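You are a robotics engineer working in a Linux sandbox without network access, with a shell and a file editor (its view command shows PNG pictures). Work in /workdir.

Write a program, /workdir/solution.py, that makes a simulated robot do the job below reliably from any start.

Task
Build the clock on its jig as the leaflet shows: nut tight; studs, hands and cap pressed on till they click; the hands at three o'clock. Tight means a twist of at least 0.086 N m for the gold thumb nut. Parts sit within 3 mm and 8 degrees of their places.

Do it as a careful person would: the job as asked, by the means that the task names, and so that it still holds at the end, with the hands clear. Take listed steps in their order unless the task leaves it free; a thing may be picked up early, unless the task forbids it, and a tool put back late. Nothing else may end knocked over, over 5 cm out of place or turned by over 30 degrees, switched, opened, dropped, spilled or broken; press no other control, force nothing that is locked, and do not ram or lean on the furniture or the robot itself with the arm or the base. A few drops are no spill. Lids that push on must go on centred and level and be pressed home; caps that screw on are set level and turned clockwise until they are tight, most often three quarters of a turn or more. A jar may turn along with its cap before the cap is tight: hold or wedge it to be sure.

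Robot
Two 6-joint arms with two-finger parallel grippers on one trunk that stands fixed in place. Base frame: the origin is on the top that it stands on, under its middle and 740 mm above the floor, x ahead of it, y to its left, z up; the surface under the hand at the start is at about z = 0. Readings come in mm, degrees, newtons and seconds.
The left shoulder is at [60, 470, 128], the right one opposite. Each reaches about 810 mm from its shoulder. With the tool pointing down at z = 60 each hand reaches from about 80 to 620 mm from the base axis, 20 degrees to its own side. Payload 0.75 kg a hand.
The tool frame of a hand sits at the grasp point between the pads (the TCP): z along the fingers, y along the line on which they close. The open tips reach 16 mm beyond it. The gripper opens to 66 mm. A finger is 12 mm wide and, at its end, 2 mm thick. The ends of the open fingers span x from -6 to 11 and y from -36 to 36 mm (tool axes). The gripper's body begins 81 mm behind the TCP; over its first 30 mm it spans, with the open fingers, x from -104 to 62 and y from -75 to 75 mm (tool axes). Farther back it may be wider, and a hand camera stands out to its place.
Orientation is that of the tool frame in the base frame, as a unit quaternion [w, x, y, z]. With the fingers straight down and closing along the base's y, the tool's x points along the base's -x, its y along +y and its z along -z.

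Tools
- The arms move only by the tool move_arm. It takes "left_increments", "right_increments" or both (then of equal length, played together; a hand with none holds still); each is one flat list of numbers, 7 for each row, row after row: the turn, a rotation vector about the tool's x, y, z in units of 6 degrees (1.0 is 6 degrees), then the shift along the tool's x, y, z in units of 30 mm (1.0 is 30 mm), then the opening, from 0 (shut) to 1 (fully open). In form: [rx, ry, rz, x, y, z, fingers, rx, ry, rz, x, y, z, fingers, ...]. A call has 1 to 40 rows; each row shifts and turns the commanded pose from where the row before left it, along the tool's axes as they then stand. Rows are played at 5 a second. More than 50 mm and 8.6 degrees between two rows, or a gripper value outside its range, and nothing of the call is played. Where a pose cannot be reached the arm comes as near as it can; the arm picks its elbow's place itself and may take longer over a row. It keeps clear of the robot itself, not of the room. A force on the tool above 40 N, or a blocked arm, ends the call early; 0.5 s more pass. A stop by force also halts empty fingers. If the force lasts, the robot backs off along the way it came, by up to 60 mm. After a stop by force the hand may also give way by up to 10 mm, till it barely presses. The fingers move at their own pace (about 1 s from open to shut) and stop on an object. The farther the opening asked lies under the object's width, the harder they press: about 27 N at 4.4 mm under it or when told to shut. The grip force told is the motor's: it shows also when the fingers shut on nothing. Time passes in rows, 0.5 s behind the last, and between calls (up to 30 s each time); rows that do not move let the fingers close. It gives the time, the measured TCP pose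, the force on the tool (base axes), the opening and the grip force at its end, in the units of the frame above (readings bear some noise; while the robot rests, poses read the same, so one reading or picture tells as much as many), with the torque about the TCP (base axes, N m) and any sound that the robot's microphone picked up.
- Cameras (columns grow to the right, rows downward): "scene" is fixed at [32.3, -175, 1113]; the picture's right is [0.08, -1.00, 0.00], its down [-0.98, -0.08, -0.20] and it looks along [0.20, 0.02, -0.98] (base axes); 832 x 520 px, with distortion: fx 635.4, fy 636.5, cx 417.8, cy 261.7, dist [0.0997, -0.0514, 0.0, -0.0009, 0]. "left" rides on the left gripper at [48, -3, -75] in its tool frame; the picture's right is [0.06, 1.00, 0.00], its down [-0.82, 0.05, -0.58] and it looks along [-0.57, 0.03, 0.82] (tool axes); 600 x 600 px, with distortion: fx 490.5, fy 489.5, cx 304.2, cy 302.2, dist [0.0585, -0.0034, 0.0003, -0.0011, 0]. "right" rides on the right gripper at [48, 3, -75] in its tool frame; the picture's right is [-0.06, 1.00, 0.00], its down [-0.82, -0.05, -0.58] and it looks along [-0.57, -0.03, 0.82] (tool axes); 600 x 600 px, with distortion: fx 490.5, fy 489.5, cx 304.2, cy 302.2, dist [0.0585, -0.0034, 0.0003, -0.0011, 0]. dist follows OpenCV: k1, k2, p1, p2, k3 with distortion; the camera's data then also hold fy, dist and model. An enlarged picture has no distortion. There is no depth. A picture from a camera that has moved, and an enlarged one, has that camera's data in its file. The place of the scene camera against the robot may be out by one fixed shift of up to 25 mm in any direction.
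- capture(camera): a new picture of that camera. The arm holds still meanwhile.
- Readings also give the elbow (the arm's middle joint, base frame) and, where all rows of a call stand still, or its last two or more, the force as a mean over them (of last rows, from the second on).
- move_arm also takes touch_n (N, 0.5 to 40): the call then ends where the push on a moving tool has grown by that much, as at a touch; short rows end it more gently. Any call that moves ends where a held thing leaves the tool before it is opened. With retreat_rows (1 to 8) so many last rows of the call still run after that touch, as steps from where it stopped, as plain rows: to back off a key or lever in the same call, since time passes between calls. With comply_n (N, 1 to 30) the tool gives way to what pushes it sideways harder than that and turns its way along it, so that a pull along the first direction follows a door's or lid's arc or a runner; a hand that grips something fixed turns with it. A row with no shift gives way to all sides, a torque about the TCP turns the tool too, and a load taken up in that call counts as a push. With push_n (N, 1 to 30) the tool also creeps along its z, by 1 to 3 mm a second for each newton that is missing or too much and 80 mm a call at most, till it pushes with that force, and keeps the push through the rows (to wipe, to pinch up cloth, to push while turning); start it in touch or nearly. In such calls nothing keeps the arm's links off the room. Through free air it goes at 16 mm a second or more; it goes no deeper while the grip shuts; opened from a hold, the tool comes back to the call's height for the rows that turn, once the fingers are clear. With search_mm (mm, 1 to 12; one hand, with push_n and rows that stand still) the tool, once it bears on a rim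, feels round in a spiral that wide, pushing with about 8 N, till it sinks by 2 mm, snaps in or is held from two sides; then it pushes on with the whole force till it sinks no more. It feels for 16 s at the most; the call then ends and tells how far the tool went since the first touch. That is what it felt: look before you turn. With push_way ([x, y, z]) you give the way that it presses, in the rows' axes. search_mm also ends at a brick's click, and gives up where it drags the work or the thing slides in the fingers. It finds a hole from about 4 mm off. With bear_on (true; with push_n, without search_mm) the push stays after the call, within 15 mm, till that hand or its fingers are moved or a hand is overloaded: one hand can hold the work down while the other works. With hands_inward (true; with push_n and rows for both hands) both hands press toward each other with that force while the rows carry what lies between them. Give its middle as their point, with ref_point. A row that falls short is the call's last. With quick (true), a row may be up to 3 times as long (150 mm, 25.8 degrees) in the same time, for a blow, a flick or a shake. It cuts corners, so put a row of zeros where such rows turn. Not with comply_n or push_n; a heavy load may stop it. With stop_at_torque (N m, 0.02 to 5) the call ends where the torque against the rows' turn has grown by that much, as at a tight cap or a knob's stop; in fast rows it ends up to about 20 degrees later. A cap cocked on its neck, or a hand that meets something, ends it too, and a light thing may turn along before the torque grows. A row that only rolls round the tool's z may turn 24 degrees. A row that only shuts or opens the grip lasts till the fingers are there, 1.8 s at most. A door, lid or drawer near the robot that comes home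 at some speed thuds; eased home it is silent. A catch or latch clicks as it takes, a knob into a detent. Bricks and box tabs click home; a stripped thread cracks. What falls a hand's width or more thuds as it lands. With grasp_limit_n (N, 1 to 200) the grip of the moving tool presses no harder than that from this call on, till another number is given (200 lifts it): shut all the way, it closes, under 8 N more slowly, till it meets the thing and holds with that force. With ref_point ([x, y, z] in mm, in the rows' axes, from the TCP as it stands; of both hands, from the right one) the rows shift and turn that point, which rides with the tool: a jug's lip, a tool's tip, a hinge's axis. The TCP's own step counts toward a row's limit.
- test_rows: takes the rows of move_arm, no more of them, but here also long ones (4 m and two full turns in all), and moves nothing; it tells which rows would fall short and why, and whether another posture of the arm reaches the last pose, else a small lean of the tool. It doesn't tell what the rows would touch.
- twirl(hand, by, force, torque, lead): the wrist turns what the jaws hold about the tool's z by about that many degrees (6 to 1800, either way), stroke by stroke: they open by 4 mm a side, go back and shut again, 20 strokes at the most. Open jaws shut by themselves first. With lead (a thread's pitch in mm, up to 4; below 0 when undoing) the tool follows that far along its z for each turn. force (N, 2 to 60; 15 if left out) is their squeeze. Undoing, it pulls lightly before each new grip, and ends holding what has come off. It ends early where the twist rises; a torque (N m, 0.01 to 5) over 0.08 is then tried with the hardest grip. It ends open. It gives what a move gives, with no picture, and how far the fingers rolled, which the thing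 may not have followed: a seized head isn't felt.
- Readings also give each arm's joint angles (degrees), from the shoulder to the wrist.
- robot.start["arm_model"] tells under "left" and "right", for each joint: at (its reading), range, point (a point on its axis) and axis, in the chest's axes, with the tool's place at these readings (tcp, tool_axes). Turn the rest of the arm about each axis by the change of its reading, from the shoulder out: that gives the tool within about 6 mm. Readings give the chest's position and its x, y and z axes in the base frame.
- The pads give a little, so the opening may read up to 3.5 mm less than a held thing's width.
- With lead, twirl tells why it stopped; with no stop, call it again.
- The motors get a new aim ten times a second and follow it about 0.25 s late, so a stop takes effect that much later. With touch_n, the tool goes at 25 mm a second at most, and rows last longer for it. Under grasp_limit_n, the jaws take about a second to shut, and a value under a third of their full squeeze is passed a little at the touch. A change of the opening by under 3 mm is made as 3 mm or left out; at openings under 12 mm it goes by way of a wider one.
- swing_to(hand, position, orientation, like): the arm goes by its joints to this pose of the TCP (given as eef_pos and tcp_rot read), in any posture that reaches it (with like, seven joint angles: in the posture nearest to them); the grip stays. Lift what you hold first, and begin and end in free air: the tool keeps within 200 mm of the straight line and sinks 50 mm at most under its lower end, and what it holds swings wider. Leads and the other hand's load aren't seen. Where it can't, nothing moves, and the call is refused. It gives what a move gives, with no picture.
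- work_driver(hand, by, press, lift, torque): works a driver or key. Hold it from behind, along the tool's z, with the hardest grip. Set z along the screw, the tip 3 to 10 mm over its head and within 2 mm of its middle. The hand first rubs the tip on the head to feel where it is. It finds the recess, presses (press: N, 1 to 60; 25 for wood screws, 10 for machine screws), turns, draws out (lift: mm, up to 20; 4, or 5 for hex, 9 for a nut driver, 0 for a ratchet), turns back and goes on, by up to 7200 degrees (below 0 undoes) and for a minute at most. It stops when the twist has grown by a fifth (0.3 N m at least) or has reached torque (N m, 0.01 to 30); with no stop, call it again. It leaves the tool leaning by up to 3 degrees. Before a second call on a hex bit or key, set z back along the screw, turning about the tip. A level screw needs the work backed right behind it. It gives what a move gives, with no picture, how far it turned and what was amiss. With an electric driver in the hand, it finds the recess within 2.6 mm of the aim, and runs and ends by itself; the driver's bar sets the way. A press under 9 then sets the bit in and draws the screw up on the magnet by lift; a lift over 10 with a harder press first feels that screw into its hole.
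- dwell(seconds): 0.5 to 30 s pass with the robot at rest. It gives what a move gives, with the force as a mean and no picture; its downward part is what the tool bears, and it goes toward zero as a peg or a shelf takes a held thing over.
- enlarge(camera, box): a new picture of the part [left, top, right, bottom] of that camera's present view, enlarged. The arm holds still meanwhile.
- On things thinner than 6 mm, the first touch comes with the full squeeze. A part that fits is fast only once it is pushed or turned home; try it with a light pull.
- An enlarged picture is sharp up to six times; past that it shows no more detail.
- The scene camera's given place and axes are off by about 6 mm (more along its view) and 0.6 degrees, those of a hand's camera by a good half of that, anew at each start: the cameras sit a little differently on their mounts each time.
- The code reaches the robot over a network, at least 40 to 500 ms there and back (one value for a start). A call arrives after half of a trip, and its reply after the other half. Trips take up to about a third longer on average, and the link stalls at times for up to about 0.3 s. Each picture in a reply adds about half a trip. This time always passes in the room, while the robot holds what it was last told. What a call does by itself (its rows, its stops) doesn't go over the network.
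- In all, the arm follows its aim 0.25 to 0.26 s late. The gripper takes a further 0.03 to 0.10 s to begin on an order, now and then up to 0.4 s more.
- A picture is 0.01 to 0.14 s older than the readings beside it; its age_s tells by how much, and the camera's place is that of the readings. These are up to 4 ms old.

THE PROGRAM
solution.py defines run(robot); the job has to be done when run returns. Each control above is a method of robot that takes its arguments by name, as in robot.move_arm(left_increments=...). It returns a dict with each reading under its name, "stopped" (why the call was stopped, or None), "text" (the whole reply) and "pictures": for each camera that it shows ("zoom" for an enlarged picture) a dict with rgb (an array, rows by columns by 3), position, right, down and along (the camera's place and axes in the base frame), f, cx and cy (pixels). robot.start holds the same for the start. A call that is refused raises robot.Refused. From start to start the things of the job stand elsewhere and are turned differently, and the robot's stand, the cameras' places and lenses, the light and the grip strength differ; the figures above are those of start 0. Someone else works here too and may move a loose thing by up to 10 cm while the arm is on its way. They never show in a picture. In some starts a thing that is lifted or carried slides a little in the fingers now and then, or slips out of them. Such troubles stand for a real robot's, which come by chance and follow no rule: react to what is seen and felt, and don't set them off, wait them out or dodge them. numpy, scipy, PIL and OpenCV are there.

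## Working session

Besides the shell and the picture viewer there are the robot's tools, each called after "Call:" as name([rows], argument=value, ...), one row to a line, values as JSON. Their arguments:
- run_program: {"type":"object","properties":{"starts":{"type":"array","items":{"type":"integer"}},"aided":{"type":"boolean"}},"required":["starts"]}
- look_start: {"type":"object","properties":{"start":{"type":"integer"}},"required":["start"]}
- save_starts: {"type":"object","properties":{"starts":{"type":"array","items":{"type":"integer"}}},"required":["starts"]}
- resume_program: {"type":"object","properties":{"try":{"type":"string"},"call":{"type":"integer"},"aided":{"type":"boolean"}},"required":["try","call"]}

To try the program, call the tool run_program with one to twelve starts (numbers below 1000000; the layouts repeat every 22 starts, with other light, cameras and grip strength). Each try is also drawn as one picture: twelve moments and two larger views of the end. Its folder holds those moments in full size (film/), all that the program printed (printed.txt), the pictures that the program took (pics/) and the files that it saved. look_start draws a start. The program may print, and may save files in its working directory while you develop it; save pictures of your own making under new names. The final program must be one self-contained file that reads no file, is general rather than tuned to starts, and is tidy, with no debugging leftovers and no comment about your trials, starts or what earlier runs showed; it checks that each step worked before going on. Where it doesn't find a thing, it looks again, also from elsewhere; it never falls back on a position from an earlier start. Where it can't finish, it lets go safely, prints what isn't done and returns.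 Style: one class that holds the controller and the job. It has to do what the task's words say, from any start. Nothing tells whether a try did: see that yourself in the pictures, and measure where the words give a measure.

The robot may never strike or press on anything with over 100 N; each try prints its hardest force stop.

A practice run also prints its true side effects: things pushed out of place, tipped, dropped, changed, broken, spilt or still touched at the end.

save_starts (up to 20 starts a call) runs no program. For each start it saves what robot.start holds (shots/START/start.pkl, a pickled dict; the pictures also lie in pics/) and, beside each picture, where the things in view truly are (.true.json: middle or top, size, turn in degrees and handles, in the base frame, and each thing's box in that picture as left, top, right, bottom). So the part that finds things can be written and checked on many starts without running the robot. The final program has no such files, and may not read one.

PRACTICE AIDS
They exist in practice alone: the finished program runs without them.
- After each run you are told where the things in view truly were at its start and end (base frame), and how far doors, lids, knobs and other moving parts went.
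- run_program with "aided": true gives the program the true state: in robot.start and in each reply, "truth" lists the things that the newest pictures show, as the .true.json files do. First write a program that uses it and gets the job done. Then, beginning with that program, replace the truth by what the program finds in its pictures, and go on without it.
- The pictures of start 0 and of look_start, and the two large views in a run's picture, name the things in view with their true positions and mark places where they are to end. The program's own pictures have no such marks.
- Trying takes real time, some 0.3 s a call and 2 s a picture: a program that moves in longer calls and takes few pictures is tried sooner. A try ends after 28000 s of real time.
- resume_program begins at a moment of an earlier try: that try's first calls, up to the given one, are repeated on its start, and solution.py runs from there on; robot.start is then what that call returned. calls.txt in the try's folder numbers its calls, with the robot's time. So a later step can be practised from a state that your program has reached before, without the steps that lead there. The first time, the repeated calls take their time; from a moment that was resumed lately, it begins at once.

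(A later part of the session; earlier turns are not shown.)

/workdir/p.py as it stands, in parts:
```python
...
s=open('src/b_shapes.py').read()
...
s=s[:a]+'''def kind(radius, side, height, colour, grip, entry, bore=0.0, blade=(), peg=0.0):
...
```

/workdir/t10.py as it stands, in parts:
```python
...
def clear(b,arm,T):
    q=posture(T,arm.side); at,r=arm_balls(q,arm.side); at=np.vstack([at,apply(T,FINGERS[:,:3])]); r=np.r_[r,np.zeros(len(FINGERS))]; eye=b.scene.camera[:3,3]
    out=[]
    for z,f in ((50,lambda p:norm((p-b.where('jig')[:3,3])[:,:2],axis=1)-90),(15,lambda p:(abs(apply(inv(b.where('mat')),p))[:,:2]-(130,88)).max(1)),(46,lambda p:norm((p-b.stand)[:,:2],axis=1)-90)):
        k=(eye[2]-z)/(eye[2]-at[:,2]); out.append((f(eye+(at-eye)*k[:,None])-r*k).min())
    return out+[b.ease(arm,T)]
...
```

```bash
cd /workdir && sed -n 330,660p src/e_job.py; cat src/z_dev.py; cat mk.py ed.py sm.sh o.sh
```

```text
        if norm(self.where("dial")[:2, 3] - self.nest()[:2, 3]) > 8:
            arm, side, roll = self.plan_dial()
            if arm is self.left:
                self.travel(self.right, tool_at((330, -430, 170), 10))
            self.take_dial(arm, side, roll)
            self.thread_dial(arm, side)
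            self.release(arm, 12)
            for opening in (22, 38, OPEN):
                self.fingers(arm, opening)
            self.move(arm, shift(*rz(side) @ (45, 0, 0)) @ self.tool(arm), 7)
            self.park(arm)
        for beyond in (1.5, 2.5, 1, 3.5, None):
            self.believe("dial", raised(self.where("jig"), DIAL_Z), 2, 2, 3, 3, 3, 4)
            if self.dial_is_home():
                return
            if beyond:
                self.turn_dial(self.right, beyond)
                self.park(self.right)
        raise Mishap("its notch is not on the pin")

    # ------------------------------------------------------------------------------- small parts

    def place_of(self, part):
        return self.where(part.on) @ part.pose

    def ground(self, point):
        """The big thing that is nearest to a point, and the height of what lies under the point."""
        flat = np.array([(point[0], point[1], 0)])
        dial = self.where("dial")[:3, 3]
        things = (("dial", from_post(flat, dial, DIAL_R, 1)[0], dial[2] + DIAL_H),
                  ("mat", from_block(flat, self.where("mat"), 145, 100, 1)[0], MAT_Z),
                  ("jig", from_block(flat, self.where("jig"), 95, 95, 1)[0], JIG_Z))
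        name, distance, height = min(things, key=lambda thing: max(thing[1], 0))
        return name, height * (distance <= 0)

    def sights(self, point):
        """Pictures in which to seek a part that was last at a point, each with the place that it shows."""
        places = [point] + sorted((np.array([x, y, 0]) for x in (170, 390) for y in (-450, -230, -10)), key=lambda at: norm(at - point))
        for place in places:
            yield self.overlook((*place[:2], MAT_Z), 135), place
        for place, yaw in itertools.product(places[:3], (0, 110)):
            lookout = backed(tool_at((*place[:2], MAT_Z), yaw), 160)
            if self.ease(self.right, lookout) > 0:
                self.travel(self.right, lookout, opening=OPEN)
                yield self.see_work(self.right, self.ground(place)[0]), place

    def find_part(self, part):
        """Seeks a part that was moved or dropped."""
        kind, shape = KINDS[part.name], part_shape(part.name)
        for view, place in self.sights(part.last_seen):
            to_camera, eye = inv(view.camera), view.camera[:3, 3]
            for other in self.parts:
                for hull in part_hulls(other.name) if other.on else ():
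                    hide(view, apply(to_camera @ self.place_of(other), hull), 2)
            fits = scan(view, shape, MAT_Z, place[:2] - 125, place[:2] + 125, range(0, 360, 6) if kind.blade else [0], 0.8, 8)
            for fit in fits:
                at = fit.pose[:3, 3]
                for _ in range(2):
                    base, height = self.ground(at)
                    at = eye + (at - eye) * (height - eye[2]) / (at[2] - eye[2])
                say('  candidate', at.round(), 'm%.2f s%.2f' % (fit.match, fit.score))
                if fit.match > 0.7 and all(norm(at - tried) > 6 for tried in part.tried):
                    part.tried.append(at)
                    part.on, part.pose, part.doubt = base, inv(self.where(base)) @ pose(fit.pose[:3, :3], at), 4
                    return
        raise Unfinished("the %s was not found" % part.name)

    def finger_room(self, T, part):
        """How far the opened fingers stay from what lies around a part."""
        width = 2 * KINDS[part.name].radius + 14
        at = np.vstack([apply(T, finger_corners(width, side, (0, 10, 20, 40, 62))) for side in (1, -1)])
        dial = self.where("dial")[:3, 3]
        distances = [from_post(at, apply(self.where("mat"), peg), 10, 30) for peg in PEGS if part.doubt > 1]
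        if part.on != "dial":
            distances.append(from_post(at, dial, DIAL_R, dial[2] + DIAL_H))
        for other in self.parts:
            if other.on and other is not part:
                kind, place = KINDS[other.name], self.place_of(other)
                distances.append(from_post(at, place[:3, 3], kind.radius, place[2, 3] + kind.height))
        return np.min(distances)

    def plan_part(self, part, base, home):
        """The lean of the hand, and its yaws at the part and at its home."""
        arm, kind, here, there = self.right, KINDS[part.name], self.place_of(part), self.where(base) @ home
        yaws = heading(here[:3, 3] - shoulder(arm.side)) + np.arange(-180, 180, 15)
        inward = heading(self.where(base)[:3, 3] - there[:3, 3]) if kind.peg else 50

        def taking(yaw):
            T = tool_at(apply(here, (0, 0, kind.grip)), yaw, lean)
            return min(self.ease(arm, T, backed(T, 40)), 5 * self.finger_room(T, part)) - abs(wrap(yaw - 20)) / 40

        def putting(yaw):
            T = tool_at(apply(there, (0, 0, kind.grip)), yaw, lean)
            return self.ease(arm, T, raised(T, 40)) - abs(wrap(yaw - 50)) / 40 - max(abs(wrap(yaw - inward)) - 80, 0) / 10 * bool(kind.peg)

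        options = []
        for lean in (0, 10, 20, 30, -15, -30):
            if kind.blade:
                pairs = [(yaw_of(here) + end + angle, yaw_of(there) + end + angle) for end in (0, 180) for angle in range(-45, 46, 15)]
            else:
                pairs = [(max(yaws, key=taking), max(yaws, key=putting))]
            options += [(min(taking(a), putting(b)) - abs(lean) / 2, lean, a, b) for a, b in pairs]
            if max(options)[0] > 9:
                break
        say('plan', part.name, np.round(max(options), 1))
        return max(options)[1:]

    def take(self, arm, part, yaw, lean):
        kind, shape = KINDS[part.name], part_shape(part.name)

        def grip(distance):
            tips = apply(self.place_of(part), (0, 0, kind.grip))
            return backed(tool_at((*tips[:2], max(tips[2], self.ground(tips)[1])), yaw, lean), distance)

        self.travel(arm, grip(32), opening=OPEN)
        for distance, pace, doubt in ((14, 6, part.doubt), (5, 3, 1)):
            fit = fit_pose(self.see_work(arm, part.on), shape, self.place_of(part), spread(doubt, doubt, 0, 0, 0, 3 * bool(kind.blade)))
            say('  part m%.2f' % fit.match, fit.step.round(1))
            if fit.match < 0.5:
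                part.on = None
                raise Mishap("it is not where it was")
            part.pose = inv(self.where(part.on)) @ fit.pose
            self.move(arm, grip(distance), pace, opening=2 * kind.radius + 14)
        for _ in range(3):
            self.move(arm, grip(0), 3)
            if norm((tips_of(self.tool(arm)) - tips_of(grip(0))) * (1, 1, 1.3)) < 1.3:
                break
        self.grasp(arm, self.place_of(part), 2 * kind.radius, shape, part_hulls(part.name), bool(kind.blade))
        say('  grip', arm.load.pose[:3, 3])
        arm.load.pose[1, 3] = 0
        part.on, part.tried = None, []
        self.move(arm, raised(self.tool(arm), 22), 6, learn=0)
        self.look(arm)

    def put(self, arm, part, base, home):
        kind = KINDS[part.name]

        def aim(height):
            place = self.where(base) @ home
            return pose(rz(yaw_of(place) if kind.blade else arm.load.yaw), apply(place, (0, 0, height)))

        self.travel(arm, aim(kind.entry + 16) @ inv(arm.load.pose))
        self.see_work(arm, base)
        self.sounds.clear()
        self.lower(arm, base, aim, kind.entry, kind.free, 4.5 if kind.bore > 4 else 3)
        if kind.clicks and not kind.blade:
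            self.press(arm, (11, 16))
        self.release(arm, 2 * kind.radius + 12)
        part.on, part.pose, part.placed = base, home, True

    def inspect(self, arm, part):
        """Draws the hand up from a part that is in place, and gives how far the part is from its home."""
        kind = KINDS[part.name]
        self.move(arm, raised(self.tool(arm), 18), 6, opening=2 * kind.radius + 16, learn=0)
        fit = fit_pose(self.see_work(arm, part.on), part_shape(part.name), self.place_of(part),
                       spread(0.2, 0.2, 2, 0, 0, 6 * bool(kind.blade)))
        say('LEFT', part.name, self.sounds, 'm%.2f' % fit.match, fit.step.round(1))
        if fit.match < 0.35 and not self.clicked():
            part.on, part.placed = None, False
            raise Mishap("it did not stay in its place")
        return fit.step

    def regrip(self, arm, part, height, yaw):
        """Shuts the upright fingers on a part that is in place, at a height above its home."""
        for above in (9, 3, 0):
            self.move(arm, tool_at(apply(self.place_of(part), (0, 0, height + above)), yaw), 3 + above / 3)
        self.fingers(arm, 0)

    def set_hand(self, arm, part, within):
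        """Turns a clock hand by its hub till it points as it should."""
        for _ in range(4):
            off = self.inspect(arm, part)
            if abs(off[5]) < within:
                return
            yaw, height = camera_yaw(self.tool(arm)), KINDS[part.name].grip + 1.5
            self.regrip(arm, part, height, yaw)
            self.play(arm, [self.angles(arm) + (0, 0, 0, 0, 0, arm.side * off[5])], learn=0)
            self.release(arm, 2 * KINDS[part.name].radius + 12)
        raise Mishap("it doesn't point as it should")

    def press_home(self, arm, part):
        """Presses on the top of a part with the finger tips."""
        kind = KINDS[part.name]
        top = tool_at(apply(self.place_of(part), (0, 0, kind.height + 1)), camera_yaw(self.tool(arm)))
        self.move(arm, raised(top, 16), 6)
        self.fingers(arm, 8 if kind.bore else 0)
        for height in (8, 3, -1):
            self.move(arm, raised(top, height), 3, learn=0.5 * (height > 0))
        self.press(arm, (14, 19, 24, 29, 34))
        self.move(arm, raised(top, 3), 4, learn=0)
        say('PRESSED', self.sounds)
        if not self.clicked():
            raise Mishap("it did not click")

    def tighten(self, arm, nut):
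        """Turns the nut clockwise, stroke by stroke, till its twist holds the wrist back."""
        def height():
            return max(7 - 0.75 * nut.turned / 360, 3)

        def roll(yaws):
            path = [self.angles(arm)]
            for angle in yaws:
                path.append(self.angles_for(arm, tool_at(apply(self.place_of(nut), (0, 0, height())), angle), path[-1]))
            self.play(arm, path[1:], learn=0)
            return (path[-1] - self.angles(arm))[5]

        middle = self.angles(arm)[0]
        yaw, most, twist, proof = middle - self.angles(arm)[5], max(nut.turned, 2200) + 900, 0, 0
        self.regrip(arm, nut, height(), yaw)
        while proof < 2 * TIGHT:
            if yaw < middle - 160 or nut.turned > most:
                self.release(arm, 40)
                if nut.turned > most:
                    raise Mishap("it doesn't get tight")
                roll(np.linspace(yaw, middle + 165, 41)[1:])
                yaw = middle + 165
                self.see_work(arm, "dial")
                self.settle(arm, tool_at(apply(self.place_of(nut), (0, 0, height())), yaw), 1.2, 2)
                self.fingers(arm, 0)
            step = min(10 if twist > 0.07 else 40, yaw - middle + 165)
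            behind = roll(np.linspace(yaw, yaw - step, 6)[1:])
            yaw, nut.turned = yaw - step, nut.turned + step
            felt = -self.reading(arm)[:3, 2] @ self.reply[arm.name + "_moment"]
            twist = (WRIST_STIFFNESS * behind + felt) / 2
            proof = max(proof + twist - 1.4 * TIGHT, 0)
            say('      nut %.0f lag %.3f felt %.3f proof %.2f' % (nut.turned, WRIST_STIFFNESS * behind, felt, proof))
        self.release(arm, 36)
        if self.inspect(arm, nut)[2] > 2.5:
            raise Mishap("it is not down on its washer")

    def fit_part(self, part, base, home):
        """Takes a part from wherever it is to its home and makes it fast."""
        arm, kind = self.right, KINDS[part.name]
        try:
            if part.placed:
                self.travel(arm, tool_at(apply(self.place_of(part), (0, 0, kind.height + 4)), 45), opening=2 * kind.radius + 16)
            else:
                if not arm.load:
                    if not part.on:
                        self.find_part(part)
                    lean, take_yaw, put_yaw = self.plan_part(part, base, home)
                    self.take(arm, part, take_yaw, lean)
                    arm.load.yaw = yaw_of(tool_at((0, 0, 0), put_yaw, lean) @ arm.load.pose)
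                self.put(arm, part, base, home)
            if kind.blade:
                self.set_hand(arm, part, 2.5)
            else:
                self.inspect(arm, part)
            if part.name == "nut":
                self.tighten(arm, part)
            if kind.clicks and not self.clicked():
                self.press_home(arm, part)
                if kind.blade:
                    self.set_hand(arm, part, 4)
        finally:
            part.last_seen = tips_of(self.tool(arm))

    # ------------------------------------------------------------------------------------- steps

    def steps(self):
        """The leaflet's steps, each as its name, a method and its arguments."""
        def fitting(name, base, home):
            spare = [part for part in self.parts if part.name == name and not part.placed]
            return name, self.fit_part, max(spare, key=lambda part: part.pose[0, 3]), base, home

        yield "survey", self.survey
        yield "movement", self.seat_movement
        yield fitting("rubber washer", "movement", shift(z=CASE_H))
        yield "dial", self.lay_dial
        yield fitting("steel washer", "dial", shift(z=DIAL_H))
        yield fitting("nut", "dial", shift(z=DIAL_H + 1.6))
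        for hour in (0, 3, 6, 9, 1, 2, 4, 5, 7, 8, 10, 11):
            yield fitting("pearl stud" if hour % 3 else "gold stud", "dial", pose(position=hole_place(hour)))
        yield fitting("hour hand", "dial", pose(rz(-90), (0, 0, DIAL_H + 13)))
        yield fitting("minute hand", "dial", shift(z=DIAL_H + 21.5))
        yield fitting("cap", "dial", shift(z=DIAL_H + 30.5))

    def attempt(self, name, step, *arguments):
        """Does a step; after a mishap it looks at the bench anew and goes on from how things then are."""
        for _ in range(6):
            try:
                step(*arguments)
                self.built.append(name)
                return
            except Mishap as trouble:
                print("%s: %s" % (name, trouble))
                say('MISHAP', name, trouble)
                mark(self, 'mishap')
            finally:
                self.busy = None
            self.take_stock()
        raise Unfinished("the %s could not be fitted" % name)

    def let_go(self, arm):
        """Sets down on the mat what the hand still holds."""
        if arm.load:
            place = pose(rz(yaw_of(self.carried(arm))), apply(self.where("mat"), (70, 0, MAT_Z)))
            self.travel(arm, raised(place, 25) @ inv(arm.load.pose))
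            self.bring(arm, place, 3, learn=0)
            self.release(arm, min(self.width(arm) + 14, OPEN))

    def build(self):
        try:
            for number, step in enumerate(self.steps()):
                self.attempt(*step)
                mark(self, str(len(self.built)))
        except (Unfinished, self.robot.Refused) as trouble:
            left = ", ".join(name for name, count in LEAFLET if self.built.count(name) < count)
            print("Stopped: %s. Not done: %s." % (trouble, left))
            mark(self, 'fail')
        for arm in (self.left, self.right) if self.stand is not None else ():
            for last_step in (self.let_go, self.park):
                try:
                    last_step(arm)
                except (Unfinished, Mishap, self.robot.Refused) as trouble:
                    print("The %s hand: %s" % (arm.name, trouble))


def run(robot):
    ClockBuilder(robot).build()


# ======================================================================= development hooks
import sys, pickle, time, base64, zlib, traceback, inspect
np.set_printoptions(suppress=True, linewidth=220, precision=2)
DEV = SimpleNamespace(calls=0, log=[], fits=[], out=None, job=None)
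def say(*a):
    print(DEV.calls, *a, file=DEV.out); DEV.out.flush()
def show(T):
    return '%s y%.1f t%.1f' % (T[:3, 3].round(1), yaw_of(T), tilt_of(T))
class Spy:
    def __init__(s, robot):
        s._r = robot; s.start = robot.start; s.Refused = robot.Refused; s.keep('start', {}, robot.start)
    def keep(s, name, k, r):
        DEV.log.append((name, k, {a: ({c: {d: e for d, e in p.items() if d != 'rgb'} for c, p in b.items()} if a == 'pictures' else b) for a, b in r.items()}))
    def __getattr__(s, name):
        def call(**k):
            r = getattr(s._r, name)(**k); DEV.calls += 1; s.keep(name, k, r)
            extra = [l for l in r['text'].split('\n') if not l.startswith(('time_s', 'left_', 'right_', 'chest', 'right joints', 'left joints', 'hardest', 'stops so far'))]
            if name not in ('capture', 'enlarge') and (extra or r['stopped']): say('   !!', name, r['stopped'], extra)
            return r
        return call
_align = align
def align(view, shape, locate, prior):
    fit = _align(view, shape, locate, prior); DEV.fit = fit
    DEV.fits.append((getattr(view, 'call', DEV.calls), fit.at.astype(np.float16), fit.on_edge)); return fit
_new_view = new_view
def new_view(p):
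    v = _new_view(p); v.call = DEV.calls; return v
def _wrap(name, after):
    f = getattr(ClockBuilder, name)
    def g(self, *a, **k):
        r = f(self, *a, **k); after(self, r, *a, **k); return r
    setattr(ClockBuilder, name, g)
def _obs(self, r, view, name, *a, **k):
    DEV.log[view.call][2].setdefault('seen', {})[name] = inv(view.camera) @ self.where(name)
    f = DEV.fit; say('see', view.source, name, r, 'm%.2f n%d s%.1f' % (f.match, len(f.at), f.surprise), f.step.round(1), show(self.where(name)))
def _play(self, r, arm, path, *a, **k):
    who = [f.function for f in inspect.stack(0)[2:6] if f.function not in ('g', 'move')][:2]
    e = gap(self.reading(arm), links(path[-1], arm.side)[-1]); T = self.tool(arm)
    say('%.0fs' % self.reply['time_s'], '/'.join(who), arm.name[0], 'n%d' % len(path), 'tips', tips_of(T).round(1), 'err', e[:3].round(1), '%.1f' % norm(e[3:]), 'F', np.round(self.reply[arm.name + '_contact_force']).astype(int), 'w', self.width(arm),
        *(('q', self.angles(arm).round().astype(int), 'dq', path[-1] - self.angles(arm), 'lag', arm.lag[:, :3].ravel()) if VERBOSE else ()))
    DEV.log[-1][2]['dev'] = dict(side=arm.side, command=arm.command.copy(), q=self.angles(arm), aim=path[-1], free=k.get('free', True))
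_wrap('observe', _obs); _wrap('play', _play)
_wrap('calibrate', lambda self, r, arm: say('lens', arm.name, gap(arm.lens, np.eye(4)), 'm%.2f' % DEV.fit.match, DEV.fit.step))
_wrap('fingers', lambda self, r, arm, o, **k: say('fingers', o, '->', r, self.reply[arm.name + '_gripper_force']))
_cl = ClockBuilder.check_load
def check_load(self, arm, view):
    DEV.log[-1][2]['load'] = (DEV.held, arm.load.pose.copy(), arm.lens, self.width(arm)); _cl(self, arm, view)
ClockBuilder.check_load = check_load
_at = ClockBuilder.attempt
def attempt(self, name, *a):
    DEV.held = name; DEV.n = getattr(DEV, 'n', 0) + 1
    if DEV.n > STOP: raise KeyError('stop')
    _at(self, name, *a)
ClockBuilder.attempt = attempt
def _load(self, r, arm, view):
    T = self.carried(arm); tr = DEV.log[-1][2].get('truth')
    if tr:
        tr = tr['things'] if isinstance(tr, dict) else tr
        t = min(tr, key=lambda t: norm(t['centre'] - T[:3, 3]))
        say('  TRUE', t['name'], (t['centre'] - T[:3, 3]).round(1), 'tilt', t['tilt'], '%.0f' % tilt_of(T), 'yaw %.0f' % wrap(t['yaw'] - yaw_of(T)))
_wrap('check_load', _load)
def mark(self, tag):
    if tag == 'mishap': tag += str(DEV.calls)
    d = {k: v for k, v in self.__dict__.items() if k not in ('robot', 'reply', 'scene', 'steps')}
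    d['scene_pic'] = DEV.scene_pic
    for a in ('left', 'right'): d[a] = SimpleNamespace(**{**vars(d[a]), 'load': None})
    pickle.dump(d, open('state_%s.pkl' % tag, 'wb')); say('MARK', tag, 'cpu %.0f' % time.process_time())
    pickle.dump((DEV.log, DEV.fits), open('log.pkl', 'wb'))
def restore(robot, blob):
    self = ClockBuilder.__new__(ClockBuilder); self.__dict__.update(pickle.loads(zlib.decompress(base64.b64decode(blob))))
    self.robot, self.reply = robot, robot.start; DEV.scene_pic = self.__dict__.pop('scene_pic')
    self.scene = self.scene_view({**DEV.scene_pic, 'rgb': np.zeros((520, 832, 3), np.uint8)})
    return self
def run(robot):
    DEV.out = open('out.txt', 'w'); robot = Spy(robot)
    try:
        if STATE: self = restore(robot, STATE)
        else:
            DEV.scene_pic = DEV.log[0][2]['pictures']['scene']; self = ClockBuilder(robot)
        DEV.job = self
        main(self); mark(self, 'end')
    except Exception as e:
        say(traceback.format_exc()); print(repr(e)[:200], [f.name for f in traceback.extract_tb(e.__traceback__) if f.name != 'g'][3:])
        if DEV.job: mark(DEV.job, 'fail')
    finally:
        pickle.dump((DEV.log, DEV.fits), open('log.pkl', 'wb'))
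def main(self):
    if self.built:
        done = len(self.built); saved = [(p, p.placed) for p in self.parts]; steps = self.steps()
        for p in self.parts: p.placed = False
        for _ in range(done): next(steps)
        for p, was in saved: p.placed = was
        self.steps = lambda: steps; DEV.n = done
        if STOCK: self.take_stock()
    self.build()
STOP = 99; STOCK = False; STATE = None; VERBOSE = False
import sys,glob,base64,zlib
# mk.py [final] [exp=file] [state=run/tag]
o=dict(a.split('=') if '=' in a else (a,1) for a in sys.argv[1:])
s=''.join(open(f).read() for f in sorted(glob.glob('src/[a-y]_*.py')))
open('lib.py','w').write(s)
if 'final' not in o:
    s+=open('src/z_dev.py').read()
    if 'exp' in o: s+=open(o['exp']).read()
    if 'state' in o:
        r,t=o['state'].split('/'); s+='\nSTATE = %r\n'%base64.b64encode(zlib.compress(open(glob.glob(f'runs/{r}*/state_{t}.pkl')[0],'rb').read())).decode()
    if 'stop' in o: s+='\nSTOP = %s\n'%o['stop']
    if 'mishap' in o.get('state',''): s+='\nSTOCK = True\n'
compile(s,'s','exec'); open('solution.py','w').write(s)
def sub(f,a,b,n=1):
    f=[x for x in __import__('glob').glob('src/%s_*.py'%f)][0]; s=open(f).read(); assert s.count(a)>=1,('missing',a); assert n!=1 or s.count(a)==1,('many',a); open(f,'w').write(s.replace(a,b))
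def fn(f,name,new):
    """replace a function or method (up to the next def/section at the same indent)"""
    import re
    f=[x for x in __import__('glob').glob('src/%s_*.py'%f)][0]; s=open(f).read()
    m=re.search(r'^( *)def %s\('%name,s,re.M); assert m,name
    e=re.compile(r'^ {0,%d}\S'%len(m.group(1)),re.M).search(s,s.index('\n',m.start())); end=e.start() if e else len(s)
    tail=s[m.start():end]; tail=tail[len(tail.rstrip()):]
    open(f,'w').write(s[:m.start()]+(new.strip('\n').rstrip()+tail if new.strip() else '')+s[end:])
#!/bin/bash
# sm.sh RUN : one line per start
for d in runs/$1_*; do f=$d/out.txt
echo "$(basename $d) snaps $(grep -c 'heard: .*snap' $f) pops $(grep -c 'heard: .*pop' $f) other[$(grep -o 'heard: [^]]*' $f | grep -v 'snap' | tr '\n' ' ')] pressed $(grep -c PRESSED $f) feel $(grep -c 'first touch' $f) slid $(grep -c SLID $f) wider $(grep -c WIDER $f) mis $(grep -c MISHAP $f) | $(grep -E 'LEFT (hour|minute|cap)' $f | sed 's/  */ /g; s/\[ /[/g' | awk '{print substr($3,1,1), $(NF-6), $(NF-3), $NF}' | tr -d ']' | tr '\n' ';')"
done
#!/bin/bash
# o.sh run [from] [to]
awk -v a=${2:-0} -v b=${3:-99999} '($1+0>=a && $1+0<=b) || $1 !~ /^[0-9]+$/' runs/$1*/out.txt | sed 's/  */ /g; s/\[ /[/g; s/ \]/]/g' | cut -c1-220
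```

```bash
cd /workdir && diff src_v2/b_shapes.py src/b_shapes.py | head -120; cat ld.py t8.py t12.py pc.py | head -150
```

```text
3c3
< # red, green and blue that grows from the edge's left to its right (zeros where either may be).
---
> # red, green, blue and warmth that grows from the edge's left to its right (zeros where either may be).
6,7c6,7
< ANY = np.zeros(3)
< DARK = np.ones(3) / 3
---
> ANY = np.zeros(4)
> DARK = np.array([1, 1, 1, 0]) / 3
9,15c9,17
< BLACK = np.array([0.0, 0.3, 0.7])
< NOT_BLUE = np.array([-0.9, 0.0, 1.0])
< BLUE = np.array([0.9, 0.0, -0.4])
< GOLD = np.array([-0.55, 0.0, 0.7])
< WHITE = np.array([-1.1, 0.0, 0.6])
< RED = np.array([-0.5, 0.7, 0.0])
< WOOD = np.array([-0.5, 0.0, 0.8])
---
> BLACK = np.array([0.0, 0.3, 0.7, 0.0])
> BLUE = np.array([0.9, 0.0, -0.4, 0.0])
> GOLD = np.array([-0.55, 0.0, 0.7, 0.0])
> WHITE = np.array([-1.1, 0.0, 0.6, 0.0])
> RED = np.array([-0.5, 0.7, 0.0, 0.0])
> WOOD = np.array([-0.5, 0.0, 0.8, 0.0])
> COOL = np.array([0.0, 0.0, 0.0, 1.0])
> WARM = -COOL
> PALE = LIGHT + 0.3 * COOL
26c28
< CASE_H, THREAD_TOP, SHAFT_TOP = 16.0, 38.0, 61.0
---
> CASE_H, SHAFT_TOP = 16.0, 61.0
36c38
< def kind(radius, side, height, colour, grip, entry, free=2.2, clicks=True, bore=0.0, blade=(), peg=0.0):
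---
> def kind(radius, side, height, on_blue, colour, grip, entry, free=2.2, clicks=True, bore=0.0, blade=(), peg=0.0):
38,39c40,42
<     the height of its upright wall, and a blade is given by (length, half width) along x.  The finger tips hold it at
<     the height grip.  It meets its shaft or hole at the height entry above its home, and may be let go below free."""
---
>     the height of its upright wall, and a blade is given by (length, half width) along x.  Its edges show as on_blue
>     against the mat and as colour elsewhere.  The finger tips hold it at the height grip.  It meets its shaft or
>     hole at the height entry above its home, and may be let go below free."""
44,51c47,54
<     "rubber washer": kind(13.0, 4.0, 4.0, BLACK, -1.5, 45, 7, False, bore=4.3),
<     "steel washer": kind(14.5, 1.6, 1.6, ANY, -2.2, 35, 7, False, bore=4.3),
<     "nut": kind(12.0, 9.6, 10.0, GOLD, 2.5, 33.5, 6.2, False, bore=4.3),
<     "gold stud": kind(8.9, 9.2, 12.0, GOLD, 3.5, 5, peg=5.0),
<     "pearl stud": kind(6.5, 9.3, 12.0, WHITE, 3.5, 5, peg=5.0),
<     "hour hand": kind(7.5, 8.1, 8.1, RED, 2.3, 22, bore=2.5, blade=((9, 3.95), (30.9, 5.66), (44.4, 0.6))),
<     "minute hand": kind(7.5, 8.1, 8.1, WHITE, 2.3, 13.5, bore=1.75, blade=((9, 3.65), (43.3, 4.1), (62.4, 0.6))),
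<     "cap": kind(6.0, 8.7, 10.0, NOT_BLUE, 2.8, 5),
---
>     "rubber washer": kind(13.0, 4.0, 4.0, BLACK, BLACK, -1.5, 45, 7, False, bore=4.3),
>     "steel washer": kind(14.5, 1.6, 1.6, WARM + LIGHT / 2, ANY, -2.2, 35, 7, False, bore=4.3),
>     "nut": kind(12.0, 9.6, 10.0, GOLD, GOLD, 2.5, 33.5, 6.2, False, bore=4.3),
>     "gold stud": kind(8.9, 9.2, 12.0, GOLD, GOLD, 3.5, 5, peg=5.0),
>     "pearl stud": kind(6.5, 9.3, 12.0, WHITE, PALE, 3.5, 5, peg=5.0),
>     "hour hand": kind(7.5, 8.1, 8.1, RED, RED, 2.3, 22, bore=2.5, blade=((9, 3.95), (30.9, 5.66), (44.4, 0.6))),
>     "minute hand": kind(7.5, 8.1, 8.1, WHITE, PALE, 2.3, 13.5, bore=1.75, blade=((9, 3.65), (43.3, 4.1), (62.4, 0.6))),
>     "cap": kind(6.0, 8.7, 10.0, WARM + DARK / 2, DARK, 2.8, 5),
61,62c64,66
<           "movement": SimpleNamespace(heights=[0, 35], yaws=range(0, 90, 6), radius=70)}
< LOOKOUTS = [(130, -230), (300, -380), (400, -460)]      # places for the right hand, mirrored for the left one
---
>           "movement": SimpleNamespace(heights=[0, NEST_Z + NEST_WALL], yaws=range(0, 90, 6), radius=70)}
> # Places for the left hand that are out of the scene camera's way; those for the right hand are mirrored.
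> ASIDES = [(420, 470, 280), (300, 380, 190), (70, 185, 150)]
111,112c115,116
< def slab(eye, half_x, half_y, low, high, colour, count, rounding=0.0, near=True):
<     """Outline of a flat box with rounded edges."""
---
> def slab(eye, half_x, half_y, low, high, colour, count, rounding=0.0, sunk=False):
>     """Outline of a flat box with rounded edges; of its top alone if its foot is sunk in something."""
118,121c122,125
<         axis = np.array([out - rounding, 0, low + rounding if x > out else high - rounding])
<         edge = axis + rounding * np.array([z - axis[2], 0, axis[0] - x]) / np.hypot(x - axis[0], z - axis[2])
<         if near or x <= out:
<             sides.append(line(R @ (edge + (0, 4 - along, 0)), R @ (edge + (0, along - 4, 0)), count, colour))
---
>         axis = np.array([out - rounding, 0, low + rounding if x > out and not sunk else high - rounding])
>         sight = heading((x - axis[0], z - axis[2]))
>         edge = axis + ry(-0.3 * sight if x > out and sunk else 90 - sight) @ (rounding, 0, 0)
>         sides.append(line(R @ (edge + (0, 4 - along, 0)), R @ (edge + (0, along - 4, 0)), count, colour))
173,177c177,181
< def shaft_shape(eye, above=CASE_H):
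<     """The movement's stepped shaft from a height up."""
<     steps = ((3.9, CASE_H, THREAD_TOP - 1, GOLD), (2.5, THREAD_TOP + 1, 46, LIGHT), (1.7, 48, 54, GOLD), (1, 56, 60, ANY))
<     return np.vstack([drum(eye, radius, max(low, above), high, colour, 18, far=False, near=low == above)
<                       for radius, low, high, colour in steps if high > above + 2])
---
> def shaft_shape(eye):
>     """The movement's stepped shaft."""
>     steps = ((4.25, CASE_H, 38.5, WARM), (2.7, 38.5, 47.3, COOL), (1.5, 47.3, 55.3, WARM), (0.7, 55.3, SHAFT_TOP, COOL))
>     return np.vstack([arc((0, 0, low), radius, 8, colour, heading(eye) - 75, heading(eye) + 75) for radius, low, _, colour in steps]
>                      + [drum(eye, radius, low, high, colour, 18, far=False, near=False) for radius, low, high, colour in steps[::2]])
180c184
< def movement_shape(eye, near=True):
---
> def movement_shape(eye, colour=COOL + DARK, sunk=False):
182c186,189
<     return np.vstack([slab(eye, 28, 28, 0, CASE_H, DARK, 16, 2.5, near), shaft_shape(eye)])
---
>     hanger = np.vstack([line((33, -10.1, 1), (47, -10.1, 1), 4, COOL), line((54.1, -3, 1), (54.1, 3, 1), 3, COOL),
>                         line((47, 10.1, 1), (33, 10.1, 1), 4, COOL), arc((45, 0, 1), 3.8, 10, WARM)])
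>     over_case = hanger[:, :3] + (eye - hanger[:, :3]) * CASE_H / eye[2]
>     return np.vstack([slab(eye, 28, 28, 0, CASE_H, colour, 16, 3, sunk), shaft_shape(eye), hanger[abs(over_case[:, :2]).max(1) > 29]])
185,186c192,197
< def nested_shape(eye):
<     return movement_shape(eye, near=False)
---
> def held_movement_shape(eye):
>     return movement_shape(eye, COOL + DARK / 4)
> 
> 
> def nested_movement_shape(eye):
>     return movement_shape(eye, COOL + DARK / 4, sunk=True)
221c232
< def part_shape(name, count=18):
---
from lib import *
from dev import *
_c={}
def RUN(name):
    if name not in _c:
        run=glob.glob(f'runs/{name}')[0]
        log,fits=pickle.load(open(run+'/log.pkl','rb'))
        F=sorted(glob.glob(run+'/pics/*.png'),key=lambda f:int(f.split('/')[-1].split('_')[0]))
        idx=[i for i,l in enumerate(log) if i and l[2].get('pictures')]
        _c[name]=(log,dict(zip(idx[::-1],F[::-1])))
    return _c[name]
def PIC(name,c):
    log,files=RUN(name); p=dict(list(log[c][2]['pictures'].values())[0]); p['rgb']=np.array(Image.open(files[c]).convert('RGB')); return p
def TRUTH(name,c,thing):
    tr=RUN(name)[0][c][2].get('truth') or []
    tr=tr['things'] if isinstance(tr,dict) else tr
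    return [t for t in tr if thing in t['name']]
def READ(name,c,key):
    log=RUN(name)[0]
    while key not in log[c][2]: c-=1
    return log[c][2][key]
import os; os.environ['OMP_NUM_THREADS']=os.environ['OPENBLAS_NUM_THREADS']='1'
import pickle,json,sys,lib
from lib import *
from multiprocessing import Pool
cv2.setNumThreads(1)
np.set_printoptions(suppress=True,precision=0,linewidth=220)
def world(n):
    st=pickle.load(open(f'shots/{n}/start.pkl','rb')); out=[]
    lib.say=lambda *a: out.append(a)
    b=ClockBuilder(SimpleNamespace(start=st))
    for k,T in pickle.load(open(f'shots/{n}/world.pkl','rb')).items(): b.believe(k,T,1,1,1,1,1,1)
    b.stand=b.where('dial')[:3,3]
    return b,out
import os; os.environ['OMP_NUM_THREADS']=os.environ['OPENBLAS_NUM_THREADS']='1'
from t9 import *
import lib,time
from multiprocessing import Pool
cv2.setNumThreads(1)
def view_of(r,c,cam,lens):
    v=new_view(PIC(r,c))
    for s in(1,-1): hide(v,apply(inv(lens),finger_corners(READ(r,c,cam+'_gripper_width'),s)))
    v.mount=lambda e:None; return v
C=[c for c in pickle.load(open('mv.pkl','rb')) if c[3]=='load']
def job(i):
    r,c,cam,k,T=C[i]; lens=RUN(r)[0][c][2]['load'][2]; P=lens@T; rng=np.random.default_rng(i); out=[]; lib.say=lambda *a: out.append(a)
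    roll,tilt,dx,dz=rng.uniform(-1,1,4)*(45,15,2,3)*(i%4>0)
    G=shift(dx,0,TIP-3+dz)@pose(ry(tilt))@shift(z=3-TIP)@P@pose(rz(roll))
    arm=SimpleNamespace(lens=lens,load=SimpleNamespace(pose=G,shape=held_movement_shape,turns=True,hulls=[])); t=time.time()
    ClockBuilder.check_load(SimpleNamespace(errors=0),arm,view_of(r,c,cam,lens))
    return '%s %d %s %s %s | %s %.1fs'%(r[9:],c,np.round((roll,tilt,dx,dz)),out[0][0],out[0][2],gap(inv(P)@arm.load.pose,np.eye(4)).round(1),time.time()-t)
if __name__=='__main__':
    for s in Pool(2).map(job,range(len(C))): print(re.sub(r'\.? +',' ',s))
# collect part cases: (run, call, name, context, pose in camera)
from mv import *
import re
def homes():
    H=[None,None,("rubber washer", "movement", shift(z=CASE_H)),None,("steel washer", "dial", shift(z=DIAL_H)),("nut", "dial", shift(z=DIAL_H + 1.6))]
    H+=[("pearl stud" if h % 3 else "gold stud", "dial", pose(position=hole_place(h))) for h in (0, 3, 6, 9, 1, 2, 4, 5, 7, 8, 10, 11)]
    return H+[("hour hand", "dial", pose(rz(-90), (0, 0, DIAL_H + 13))),("minute hand", "dial", shift(z=DIAL_H + 21.5)),("cap", "dial", shift(z=DIAL_H + 30.5))]
def part_cases(runs):
    C=[]; H=homes()
    for r in runs:
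        log,files=RUN(r); out=open(f'runs/{r}/out.txt').read()
        marks={int(t):int(c) for c,t in re.findall(r'^(\d+) MARK (\d+) ',out,re.M)}; mis=[int(c) for c in re.findall(r'^(\d+) MISHAP',out,re.M)]
        for n in range(2,21):
            if not H[n] or n+1 not in marks or any(marks[n]<m<=marks[n+1] for m in mis): continue
            if 8<=n<=9 or 12<=n<=16: continue
            name,base,home=H[n]; a,b=(pickle.load(open(f'runs/{r}/state_{k}.pkl','rb')) for k in(n,n+1))
            part=[p for p,q in zip(a['parts'],b['parts']) if q.placed and not p.placed][0]; first=True; last=None
            for c in range(marks[n]+1,marks[n+1]+1):
                if c not in files: continue
                L=log[c][2]
                if 'load' in L: C.append((r,c,name,'held/mat' if first else 'held/work',inv(L['load'][2])@L['load'][1])); first=False
                elif 'mat' in L.get('seen',{}): C.append((r,c,name,'mat',L['seen']['mat']@part.pose))
                elif base in L.get('seen',{}): last=(r,c,name,'work',L['seen'][base]@home)
            if last: C.append(last)
    return C
def quick(v,sh,T,sig=(.4,.4,.8,.01,.01,.01),reach=5,roll=0):
    pr=spread(*sig)+roll**2*np.outer(*[np.r_[0,0,0,T[:3,2]]]*2)
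    f=refine(v,sh,lambda s:nudge(T,s),pr,np.zeros(6),reach); f.pose=nudge(T,f.step); return f
if __name__=='__main__':
    C=part_cases([d[5:] for d in sorted(glob.glob('runs/030_*'))]); print(len(C)); pickle.dump(C,open('pc.pkl','wb'))
    M={'own':None,'ANY':ANY,'warm':BRASS,'cool':GREY,'LIGHT':LIGHT,'DARK':DARK,'warm+L':BRASS+.5*LIGHT,'warm+D':BRASS+.5*DARK,'cool+D':GREY+DARK,'cool+L':.3*GREY+LIGHT,'-R':np.array([-1.,0,0,0]),'-RG':np.array([-.5,-.5,0,0])}
    S={}
    for r,c,name,ctx,T in C:
        v=view_of(r,c,'right'); base=part_shape(name)(inv(T)[:3,3])
        for m,col in M.items():
            o=base.copy()
            if col is not None:
                own=KINDS[name].colour; sg=np.where(o[:,6:]@own<0,-1,1) if own.any() else np.ones(len(o)); o[:,6:]=sg[:,None]*col
            S.setdefault((name,ctx),{}).setdefault(m,[]).append(quick(v,lambda e:o,T,roll=2*('hand' in name)).match)
    print(' '*28,' '.join('%-7s'%m for m in M))
    for k in sorted(S): print('%-24s %3d'%(' '.join(k),len(S[k]['own'])),' '.join('%2d/%-4d'%tuple(np.percentile(S[k][m],[10,50])*99) for m in M))
```

```bash
cd /workdir && ./o.sh 030_start5 673 720 | head -120; grep -h "  off" runs/030_*/out.txt | awk '{print $NF}' | sort | uniq -c
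```

```text
673 see right dial True m0.98 n216 s0.4 [-0.1 -0.2 0.2 0. -0.1 -0.] [355.2 -181.7 45.5] y0.4 t0.0
673 LEFT minute hand ['snap'] m0.59 [0.1 0.1 1.1 0. 0. 1.7]
673 MARK 20 cpu 121
673 plan cap [15.6 0. 39.6 54.6]
674 1016s travel/take r n12 tips [416.4 -505. 46.3] err [-3.3 -0.3 0.6] 0.4 F [1 -1 4] w 65.8
675 see right mat True m0.86 n72 s1.2 [0.1 1. -0.5 0.1 0.1 0.1] [362.8 -424.4 0.] y-1.9 t0.0
675 part m0.69 [0.2 0.1 0. -0. 0. -0.]
676 1019s take/fit_part r n4 tips [418.8 -503.9 30.1] err [-1.4 0.3 2.3] 0.3 F [2 -1 5] w 25.7
677 see right mat True m0.84 n55 s0.8 [-0.1 -0.1 -0.2 0.1 0.1 0.] [362.8 -424.4 0.] y-1.9 t0.0
677 part m0.67 [0.1 -0.1 0. 0. 0. -0.]
678 1021s take/fit_part r n4 tips [419.4 -503.7 20.6] err [-1. 0.6 1.7] 0.3 F [1 0 3] w 25.7
679 1022s take/fit_part r n3 tips [420.1 -503.8 14.1] err [-0.2 0.5 0.3] 0.2 F [-2 0 3] w 25.7
680 fingers 0 -> 11.3 32.8
680 grip [0.1 -0.63 19.02]
681 1025s take/fit_part r n4 tips [418.4 -503.5 38.8] err [-1.6 0.2 2.7] 0.3 F [1 0 -7] w 11.3
682 load m1.00 [0.1 0. -0. -0. 0.3 0.] m1.00 [0.3 0. -0.5 -0. 0.1 0.] 
682 TRUE gold stud [-71.2 251.7 19.2] tilt 0 0 yaw 105
683 1029s travel/put r n13 tips [353.4 -179.7 105.8] err [-1.9 1.9 -0.5] 0.4 F [-1 -1 -2] w 11.3
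684 load m0.68 [-0. -0. -0. -0. 0. 0.] m0.68 [0. -0. -0.1 -0.1 0. 0.] 
684 TRUE gold thumb nut [-5.3 -5.1 -43.8] tilt 0 0 yaw 85
684 see right dial True m0.98 n207 s0.5 [0.1 0.1 0.5 -0. 0.1 -0.1] [355.2 -181.7 45.5] y0.4 t0.1
685 1032s bring/lower r n4 tips [354.2 -180. 98.6] err [-1. 1.7 1.7] 0.2 F [0 1 4] w 11.3
686 load m0.72 [0. 0. -0. 0. 0.2 0.] m0.72 [0.2 0.1 -0.5 0.1 0.1 -0.] 
686 TRUE gold thumb nut [-6.1 -4.9 -36.6] tilt 0 0 yaw 85
686 see right dial True m0.97 n190 s2.6 [-0.3 0.9 -1.3 -0.2 0. 0.] [355.2 -181.7 45.5] y0.4 t0.1
687 1033s bring/lower r n2 tips [354.4 -181.1 93.4] err [-0.8 0.5 -0.5] 0.2 F [8 8 -1] w 11.3
688 1034s bring/lower r n1 tips [355.3 -181.5 92.] err [0. 0.2 0.6] 0.2 F [0 0 3] w 11.3
689 1035s bring/sinks r n2 tips [355.9 -180.6 89.1] err [0.6 0.9 0.] 0.2 F [3 3 7] w 11.3
689 off [0.6 1. 4.1] 0
690 1036s bring/sinks r n2 tips [356.5 -180. 88.8] err [1.1 1.5 2.7] 0.6 F [5 5 12] w 11.3
690 off [1.3 1.6 3.8] 0
691 1038s bring/sinks r n2 tips [356.8 -179.6 88.9] err [1.3 2. 4.9] 0.9 F [-2 1 11] w 11.3
691 off [1.5 2.1 4.] 0
692 !! move_arm None ['the right tool went since the first touch: [7.3, 7.1, -9.6]']
693 1056s press/put r n1 tips [362.9 -173.2 76.6] err [1.8 1.2 7.] 1.8 F [10 19 13] w 11.3
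694 1056s press/put r n1 tips [362.2 -173.6 74.4] err [2.5 2.2 9.2] 2.1 F [8 18 14] w 11.0
695 1057s release/put r n1 tips [361.9 -173.7 74.8] err [-0.3 -0.2 0.4] 0.2 F [9 18 0] w 11.0
696 fingers 24.0 -> 24.2 0.5
697 1060s inspect/fit_part r n4 tips [362.2 -199.3 86.] err [0.6 -17.6 -5.1] 2.4 F [-3 2 -6] w 28.6
698 see right dial False m0.25 n215 s4.3 [-8.3 -2.5 5. 0.6 0.8 -1.8] [355.2 -181.7 45.5] y0.4 t0.1
698 LEFT cap [] m0.00 [0. 0. 0. 0. 0. 0.]
698 MISHAP cap it did not stay in its place
698 MARK mishap698 cpu 124
699 1062s travel/park l n2 tips [300.3 379.8 169.4] err [0.3 -0.2 -0.6] 0.1 F [1 0 0] w 65.8
700 1063s travel/park r n1 tips [368.5 -219.5 102.3] err [6.1 -20. -2.5] 2.7 F [2 1 -5] w 28.3
702 1067s travel/park r n8 tips [131.3 -228.4 169.1] err [1.1 1.4 -1.3] 0.1 F [2 5 2] w 28.3
703 see scene dial False m0.22 n409 s5.3 [2.4 -3.5 -1. 0.1 0.7 0.8] [355.2 -181.7 45.5] y0.4 t0.1
704 see scene dial True m0.54 n413 s1.7 [0.1 -2.2 -4.1 0.1 0.3 0.5] [363.4 -200.9 40.] y-49.7 t0.0
705 see scene dial False m0.31 n413 s3.6 [1.1 2.2 2.6 0.1 -0.9 -1.4] [363.4 -200.9 40.] y-49.7 t0.0
708 see scene dial True m0.58 n413 s2.0 [-0.1 -3.5 -4.1 0.1 0.1 0.2] [363.5 -201.1 40.] y-50.1 t0.0
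709 see scene dial False m0.28 n413 s3.6 [0.9 2.2 1.8 0.1 -1. -1.5] [363.5 -201.1 40.] y-50.1 t0.0
712 see scene dial True m0.56 n413 s1.7 [-0.1 -2.9 -3.5 0.1 0.2 0.3] [363.5 -200.9 40.] y-50.1 t0.0
713 see scene dial False m0.28 n413 s3.5 [0.4 1.9 0.7 0.2 -1.5 -2.] [363.5 -200.9 40.] y-50.1 t0.0
716 see scene dial True m0.54 n413 s1.7 [0.2 -2.2 -3.8 0.1 0.9 1.2] [363.5 -201.1 40.] y-50.6 t0.0
717 see scene dial False m0.29 n413 s4.0 [0.7 2.2 2.7 0.2 -1.5 -2.1] [363.5 -201.1 40.] y-50.6 t0.0
717 MARK fail cpu 178
718 1136s travel/park l n6 tips [300.3 380.2 169.3] err [0.5 0.1 -0.6] 0.3 F [7 -4 3] w 65.8
719 1139s travel/park r n11 tips [131.2 -228.5 170.2] err [1. 1.4 0.] 0.4 F [1 6 2] w 28.3
719 MARK end cpu 178
    773 0
     25 1
      7 2
      2 3
      2 4
      2 5
      4 6
```

```bash
cd /workdir && cat > pk.py <<'E'
import glob,re,sys
for d in sorted(glob.glob(f'runs/{sys.argv[1]}_*')):
    name='movement'; seq=[]
    def flush():
        if seq and (len(sys.argv)>2 and sys.argv[2] in name or any(s.endswith(('/1','/2')) or 'FEEL' in s for s in seq)): print(d[5:],c0,name,' '.join(seq))
        seq.clear()
    for l in open(d+'/out.txt'):
        m=re.match(r'(\d+) plan ([a-z ]+) \[',l)
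        if m: flush(); name=m.group(2)
        m=re.match(r'(\d+) +off \[(.*)\] (\d)',l)
        if m:
            if not seq: c0=m.group(1)
            seq.append(','.join(m.group(2).split())+'/'+m.group(3))
        if 'first touch' in l or 'FELT' in l: seq.append('FEEL'+l[l.rindex('['):].strip())
        if 'heard' in l and seq: seq.append(re.findall('heard: (.*?)\'',l)[0])
    flush()
E
python3 pk.py 030; python3 pk.py 030 cap | grep cap
```

```text
030_start12 82 rubber washer -0.,0.8,42.6/0 -0.2,0.4,38./0 0.4,0.7,32.8/0 0.7,1.,29.3/0 1.,1.6,25.2/0 1.2,2.,22.9/0 1.6,2.1,22.9/0 1.6,2.3,22.7/0 0.9,-0.,19.1/1 0.1,-0.5,14.9/1 0.7,0.1,10.2/1 0.3,-0.3,6./1
030_start14 338 gold stud 0.2,-0.1,4.9/0 0.2,-0.1,4.9/0 0.3,0.1,3.2/1 0.3,-0.1,1.7/1 snap
030_start15 539 pearl stud -0.1,-0.5,3.6/0 0.1,-0.4,3.3/0 0.,-0.3,3.1/0 FEEL[-0.2, 0.2, -0.9]', 'heard: snap', 'stopped in row 3 (right hand): it sank and bears again, or is held from two sides; the commanded pose is now the measured one'] snap
030_start15 718 minute hand -0.7,0.2,11./0 -0.5,0.,7.9/0 0.1,0.5,7.8/0 -0.,0.7,7.8/0 0.4,0.2,5.1/1 0.2,-0.3,1.1/1 snap
030_start17 592 hour hand 0.3,-0.1,21./0 -0.1,-0.4,18.3/0 0.3,-0.1,15.3/0 0.4,-0.,12.4/0 0.1,-0.1,8.8/0 0.2,-0.1,8.3/0 0.1,-0.2,8.2/0 -0.6,-0.5,6.1/1 -0.3,-0.3,2.4/1 -0.3,-0.2,1.5/1 snap
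030_start21 452 pearl stud 0.9,0.2,4.8/0 0.9,0.3,4.7/0 0.7,0.3,4.5/0 0.5,-0.6,3.4/1 -0.2,0.2,1.4/1 snap
030_start21 528 pearl stud 0.4,1.,5.1/0 0.4,1.,5./0 0.4,0.9,5./0 0.3,0.6,2.8/1 -0.1,0.8,1.4/1 snap
030_start21 605 hour hand -0.4,0.4,19.2/0 0.2,0.1,16.6/0 0.8,0.2,14./0 0.,1.2,11.7/0 0.7,0.5,8.2/0 0.2,0.2,7.5/0 0.2,0.2,7.3/0 -0.1,0.8,8.1/1 0.,0.9,8./1 0.2,0.,7.7/2 0.1,0.,7.6/2 0.4,0.5,3.8/2 0.3,0.3,1./2 snap
030_start41 57 movement -1.2,-1.6,7.5/0 -0.9,-2.,6.5/0 -1.4,-3.1,5./0 -1.4,-3.1,5./0 -1.2,-3.2,4.9/0 1.,0.1,5.6/1 0.9,-0.8,4.8/1 0.6,-0.,5.5/2 0.5,0.,5.3/2 0.8,-0.5,5.4/2 FEEL[0.6, 0.4, -0.8]'] 1.2,0.9,4.5/3 1.4,-0.9,4.6/3 -0.2,0.,4.9/4 -0.5,-0.4,4.7/4 1.1,-3.,4.9/5 0.5,-0.7,4.6/5 FEEL[-1.6, 1.7, -0.8]'] 0.,0.6,5.2/6 0.5,-0.1,3.8/6 0.6,-0.2,3.7/6 1.4,-1.6,3.6/6 FEEL[0.1, 1.5, -0.7]']
030_start42 67 movement -0.,0.9,5.4/0 -0.5,0.6,4.2/0 -0.3,0.7,4.1/0 -0.3,0.7,3.9/0 -0.1,0.7,3.9/0 FEEL[0.7, -2.0, -5.7]', 'stopped in row 3 (right hand): it sank and bears again, or is held from two sides; the commanded pose is now the measured one']
030_start42 399 gold stud -1.3,-0.8,5.7/0 -1.3,-0.9,5.4/0 -0.4,0.2,3.8/1 -0.2,-0.,1.7/1 snap
030_start42 427 gold stud -0.2,0.,3.8/0 -0.2,-0.1,3.5/0 -0.2,-0.1,3.3/0 FEEL[1.4, 1.5, -1.3]', 'heard: snap', 'stopped in row 3 (right hand): it sank and bears again, or is held from two sides; the commanded pose is now the measured one'] snap
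030_start5 364 gold stud 0.5,0.3,4.8/0 0.5,0.2,4.6/0 0.3,0.3,4.5/0 0.4,0.2,4.8/1 -0.,0.4,1.7/1 snap
030_start5 462 pearl stud -0.1,-0.2,6.2/0 -0.2,-0.2,6.2/0 -0.4,0.1,4.5/1 -0.1,0.2,1.8/1 snap
030_start5 689 cap 0.6,1.,4.1/0 1.3,1.6,3.8/0 1.5,2.1,4./0 FEEL[7.3, 7.1, -9.6]']
030_start12 680 cap -0.3,0.4,4.1/0 0.4,0.3,0.9/0 snap
030_start14 667 cap -0.,0.3,3.6/0 0.1,0.,1.3/0 snap
030_start15 756 cap 0.1,0.4,1.9/0 snap
030_start16 722 cap -0.3,-0.,5.9/0 -0.,0.1,5.3/0 snap -0.,-0.3,4.3/0
030_start17 670 cap -0.6,-1.2,1.2/0 snap
030_start18 743 cap 0.1,0.,3.6/0 0.1,-0.,0.7/0 snap
030_start21 708 cap -0.8,-0.5,3.7/0 -0.1,0.1,1.1/0 snap
030_start25 704 cap -1.4,-1.,4.8/0 -0.3,-0.1,1.7/0 snap
030_start28 679 cap 0.,-0.1,3.9/0 0.2,0.1,1.4/0 snap
030_start42 729 cap 0.8,-0.6,3.6/0 0.3,-0.5,1.4/0 snap
030_start5 689 cap 0.6,1.,4.1/0 1.3,1.6,3.8/0 1.5,2.1,4./0 FEEL[7.3, 7.1, -9.6]']
```

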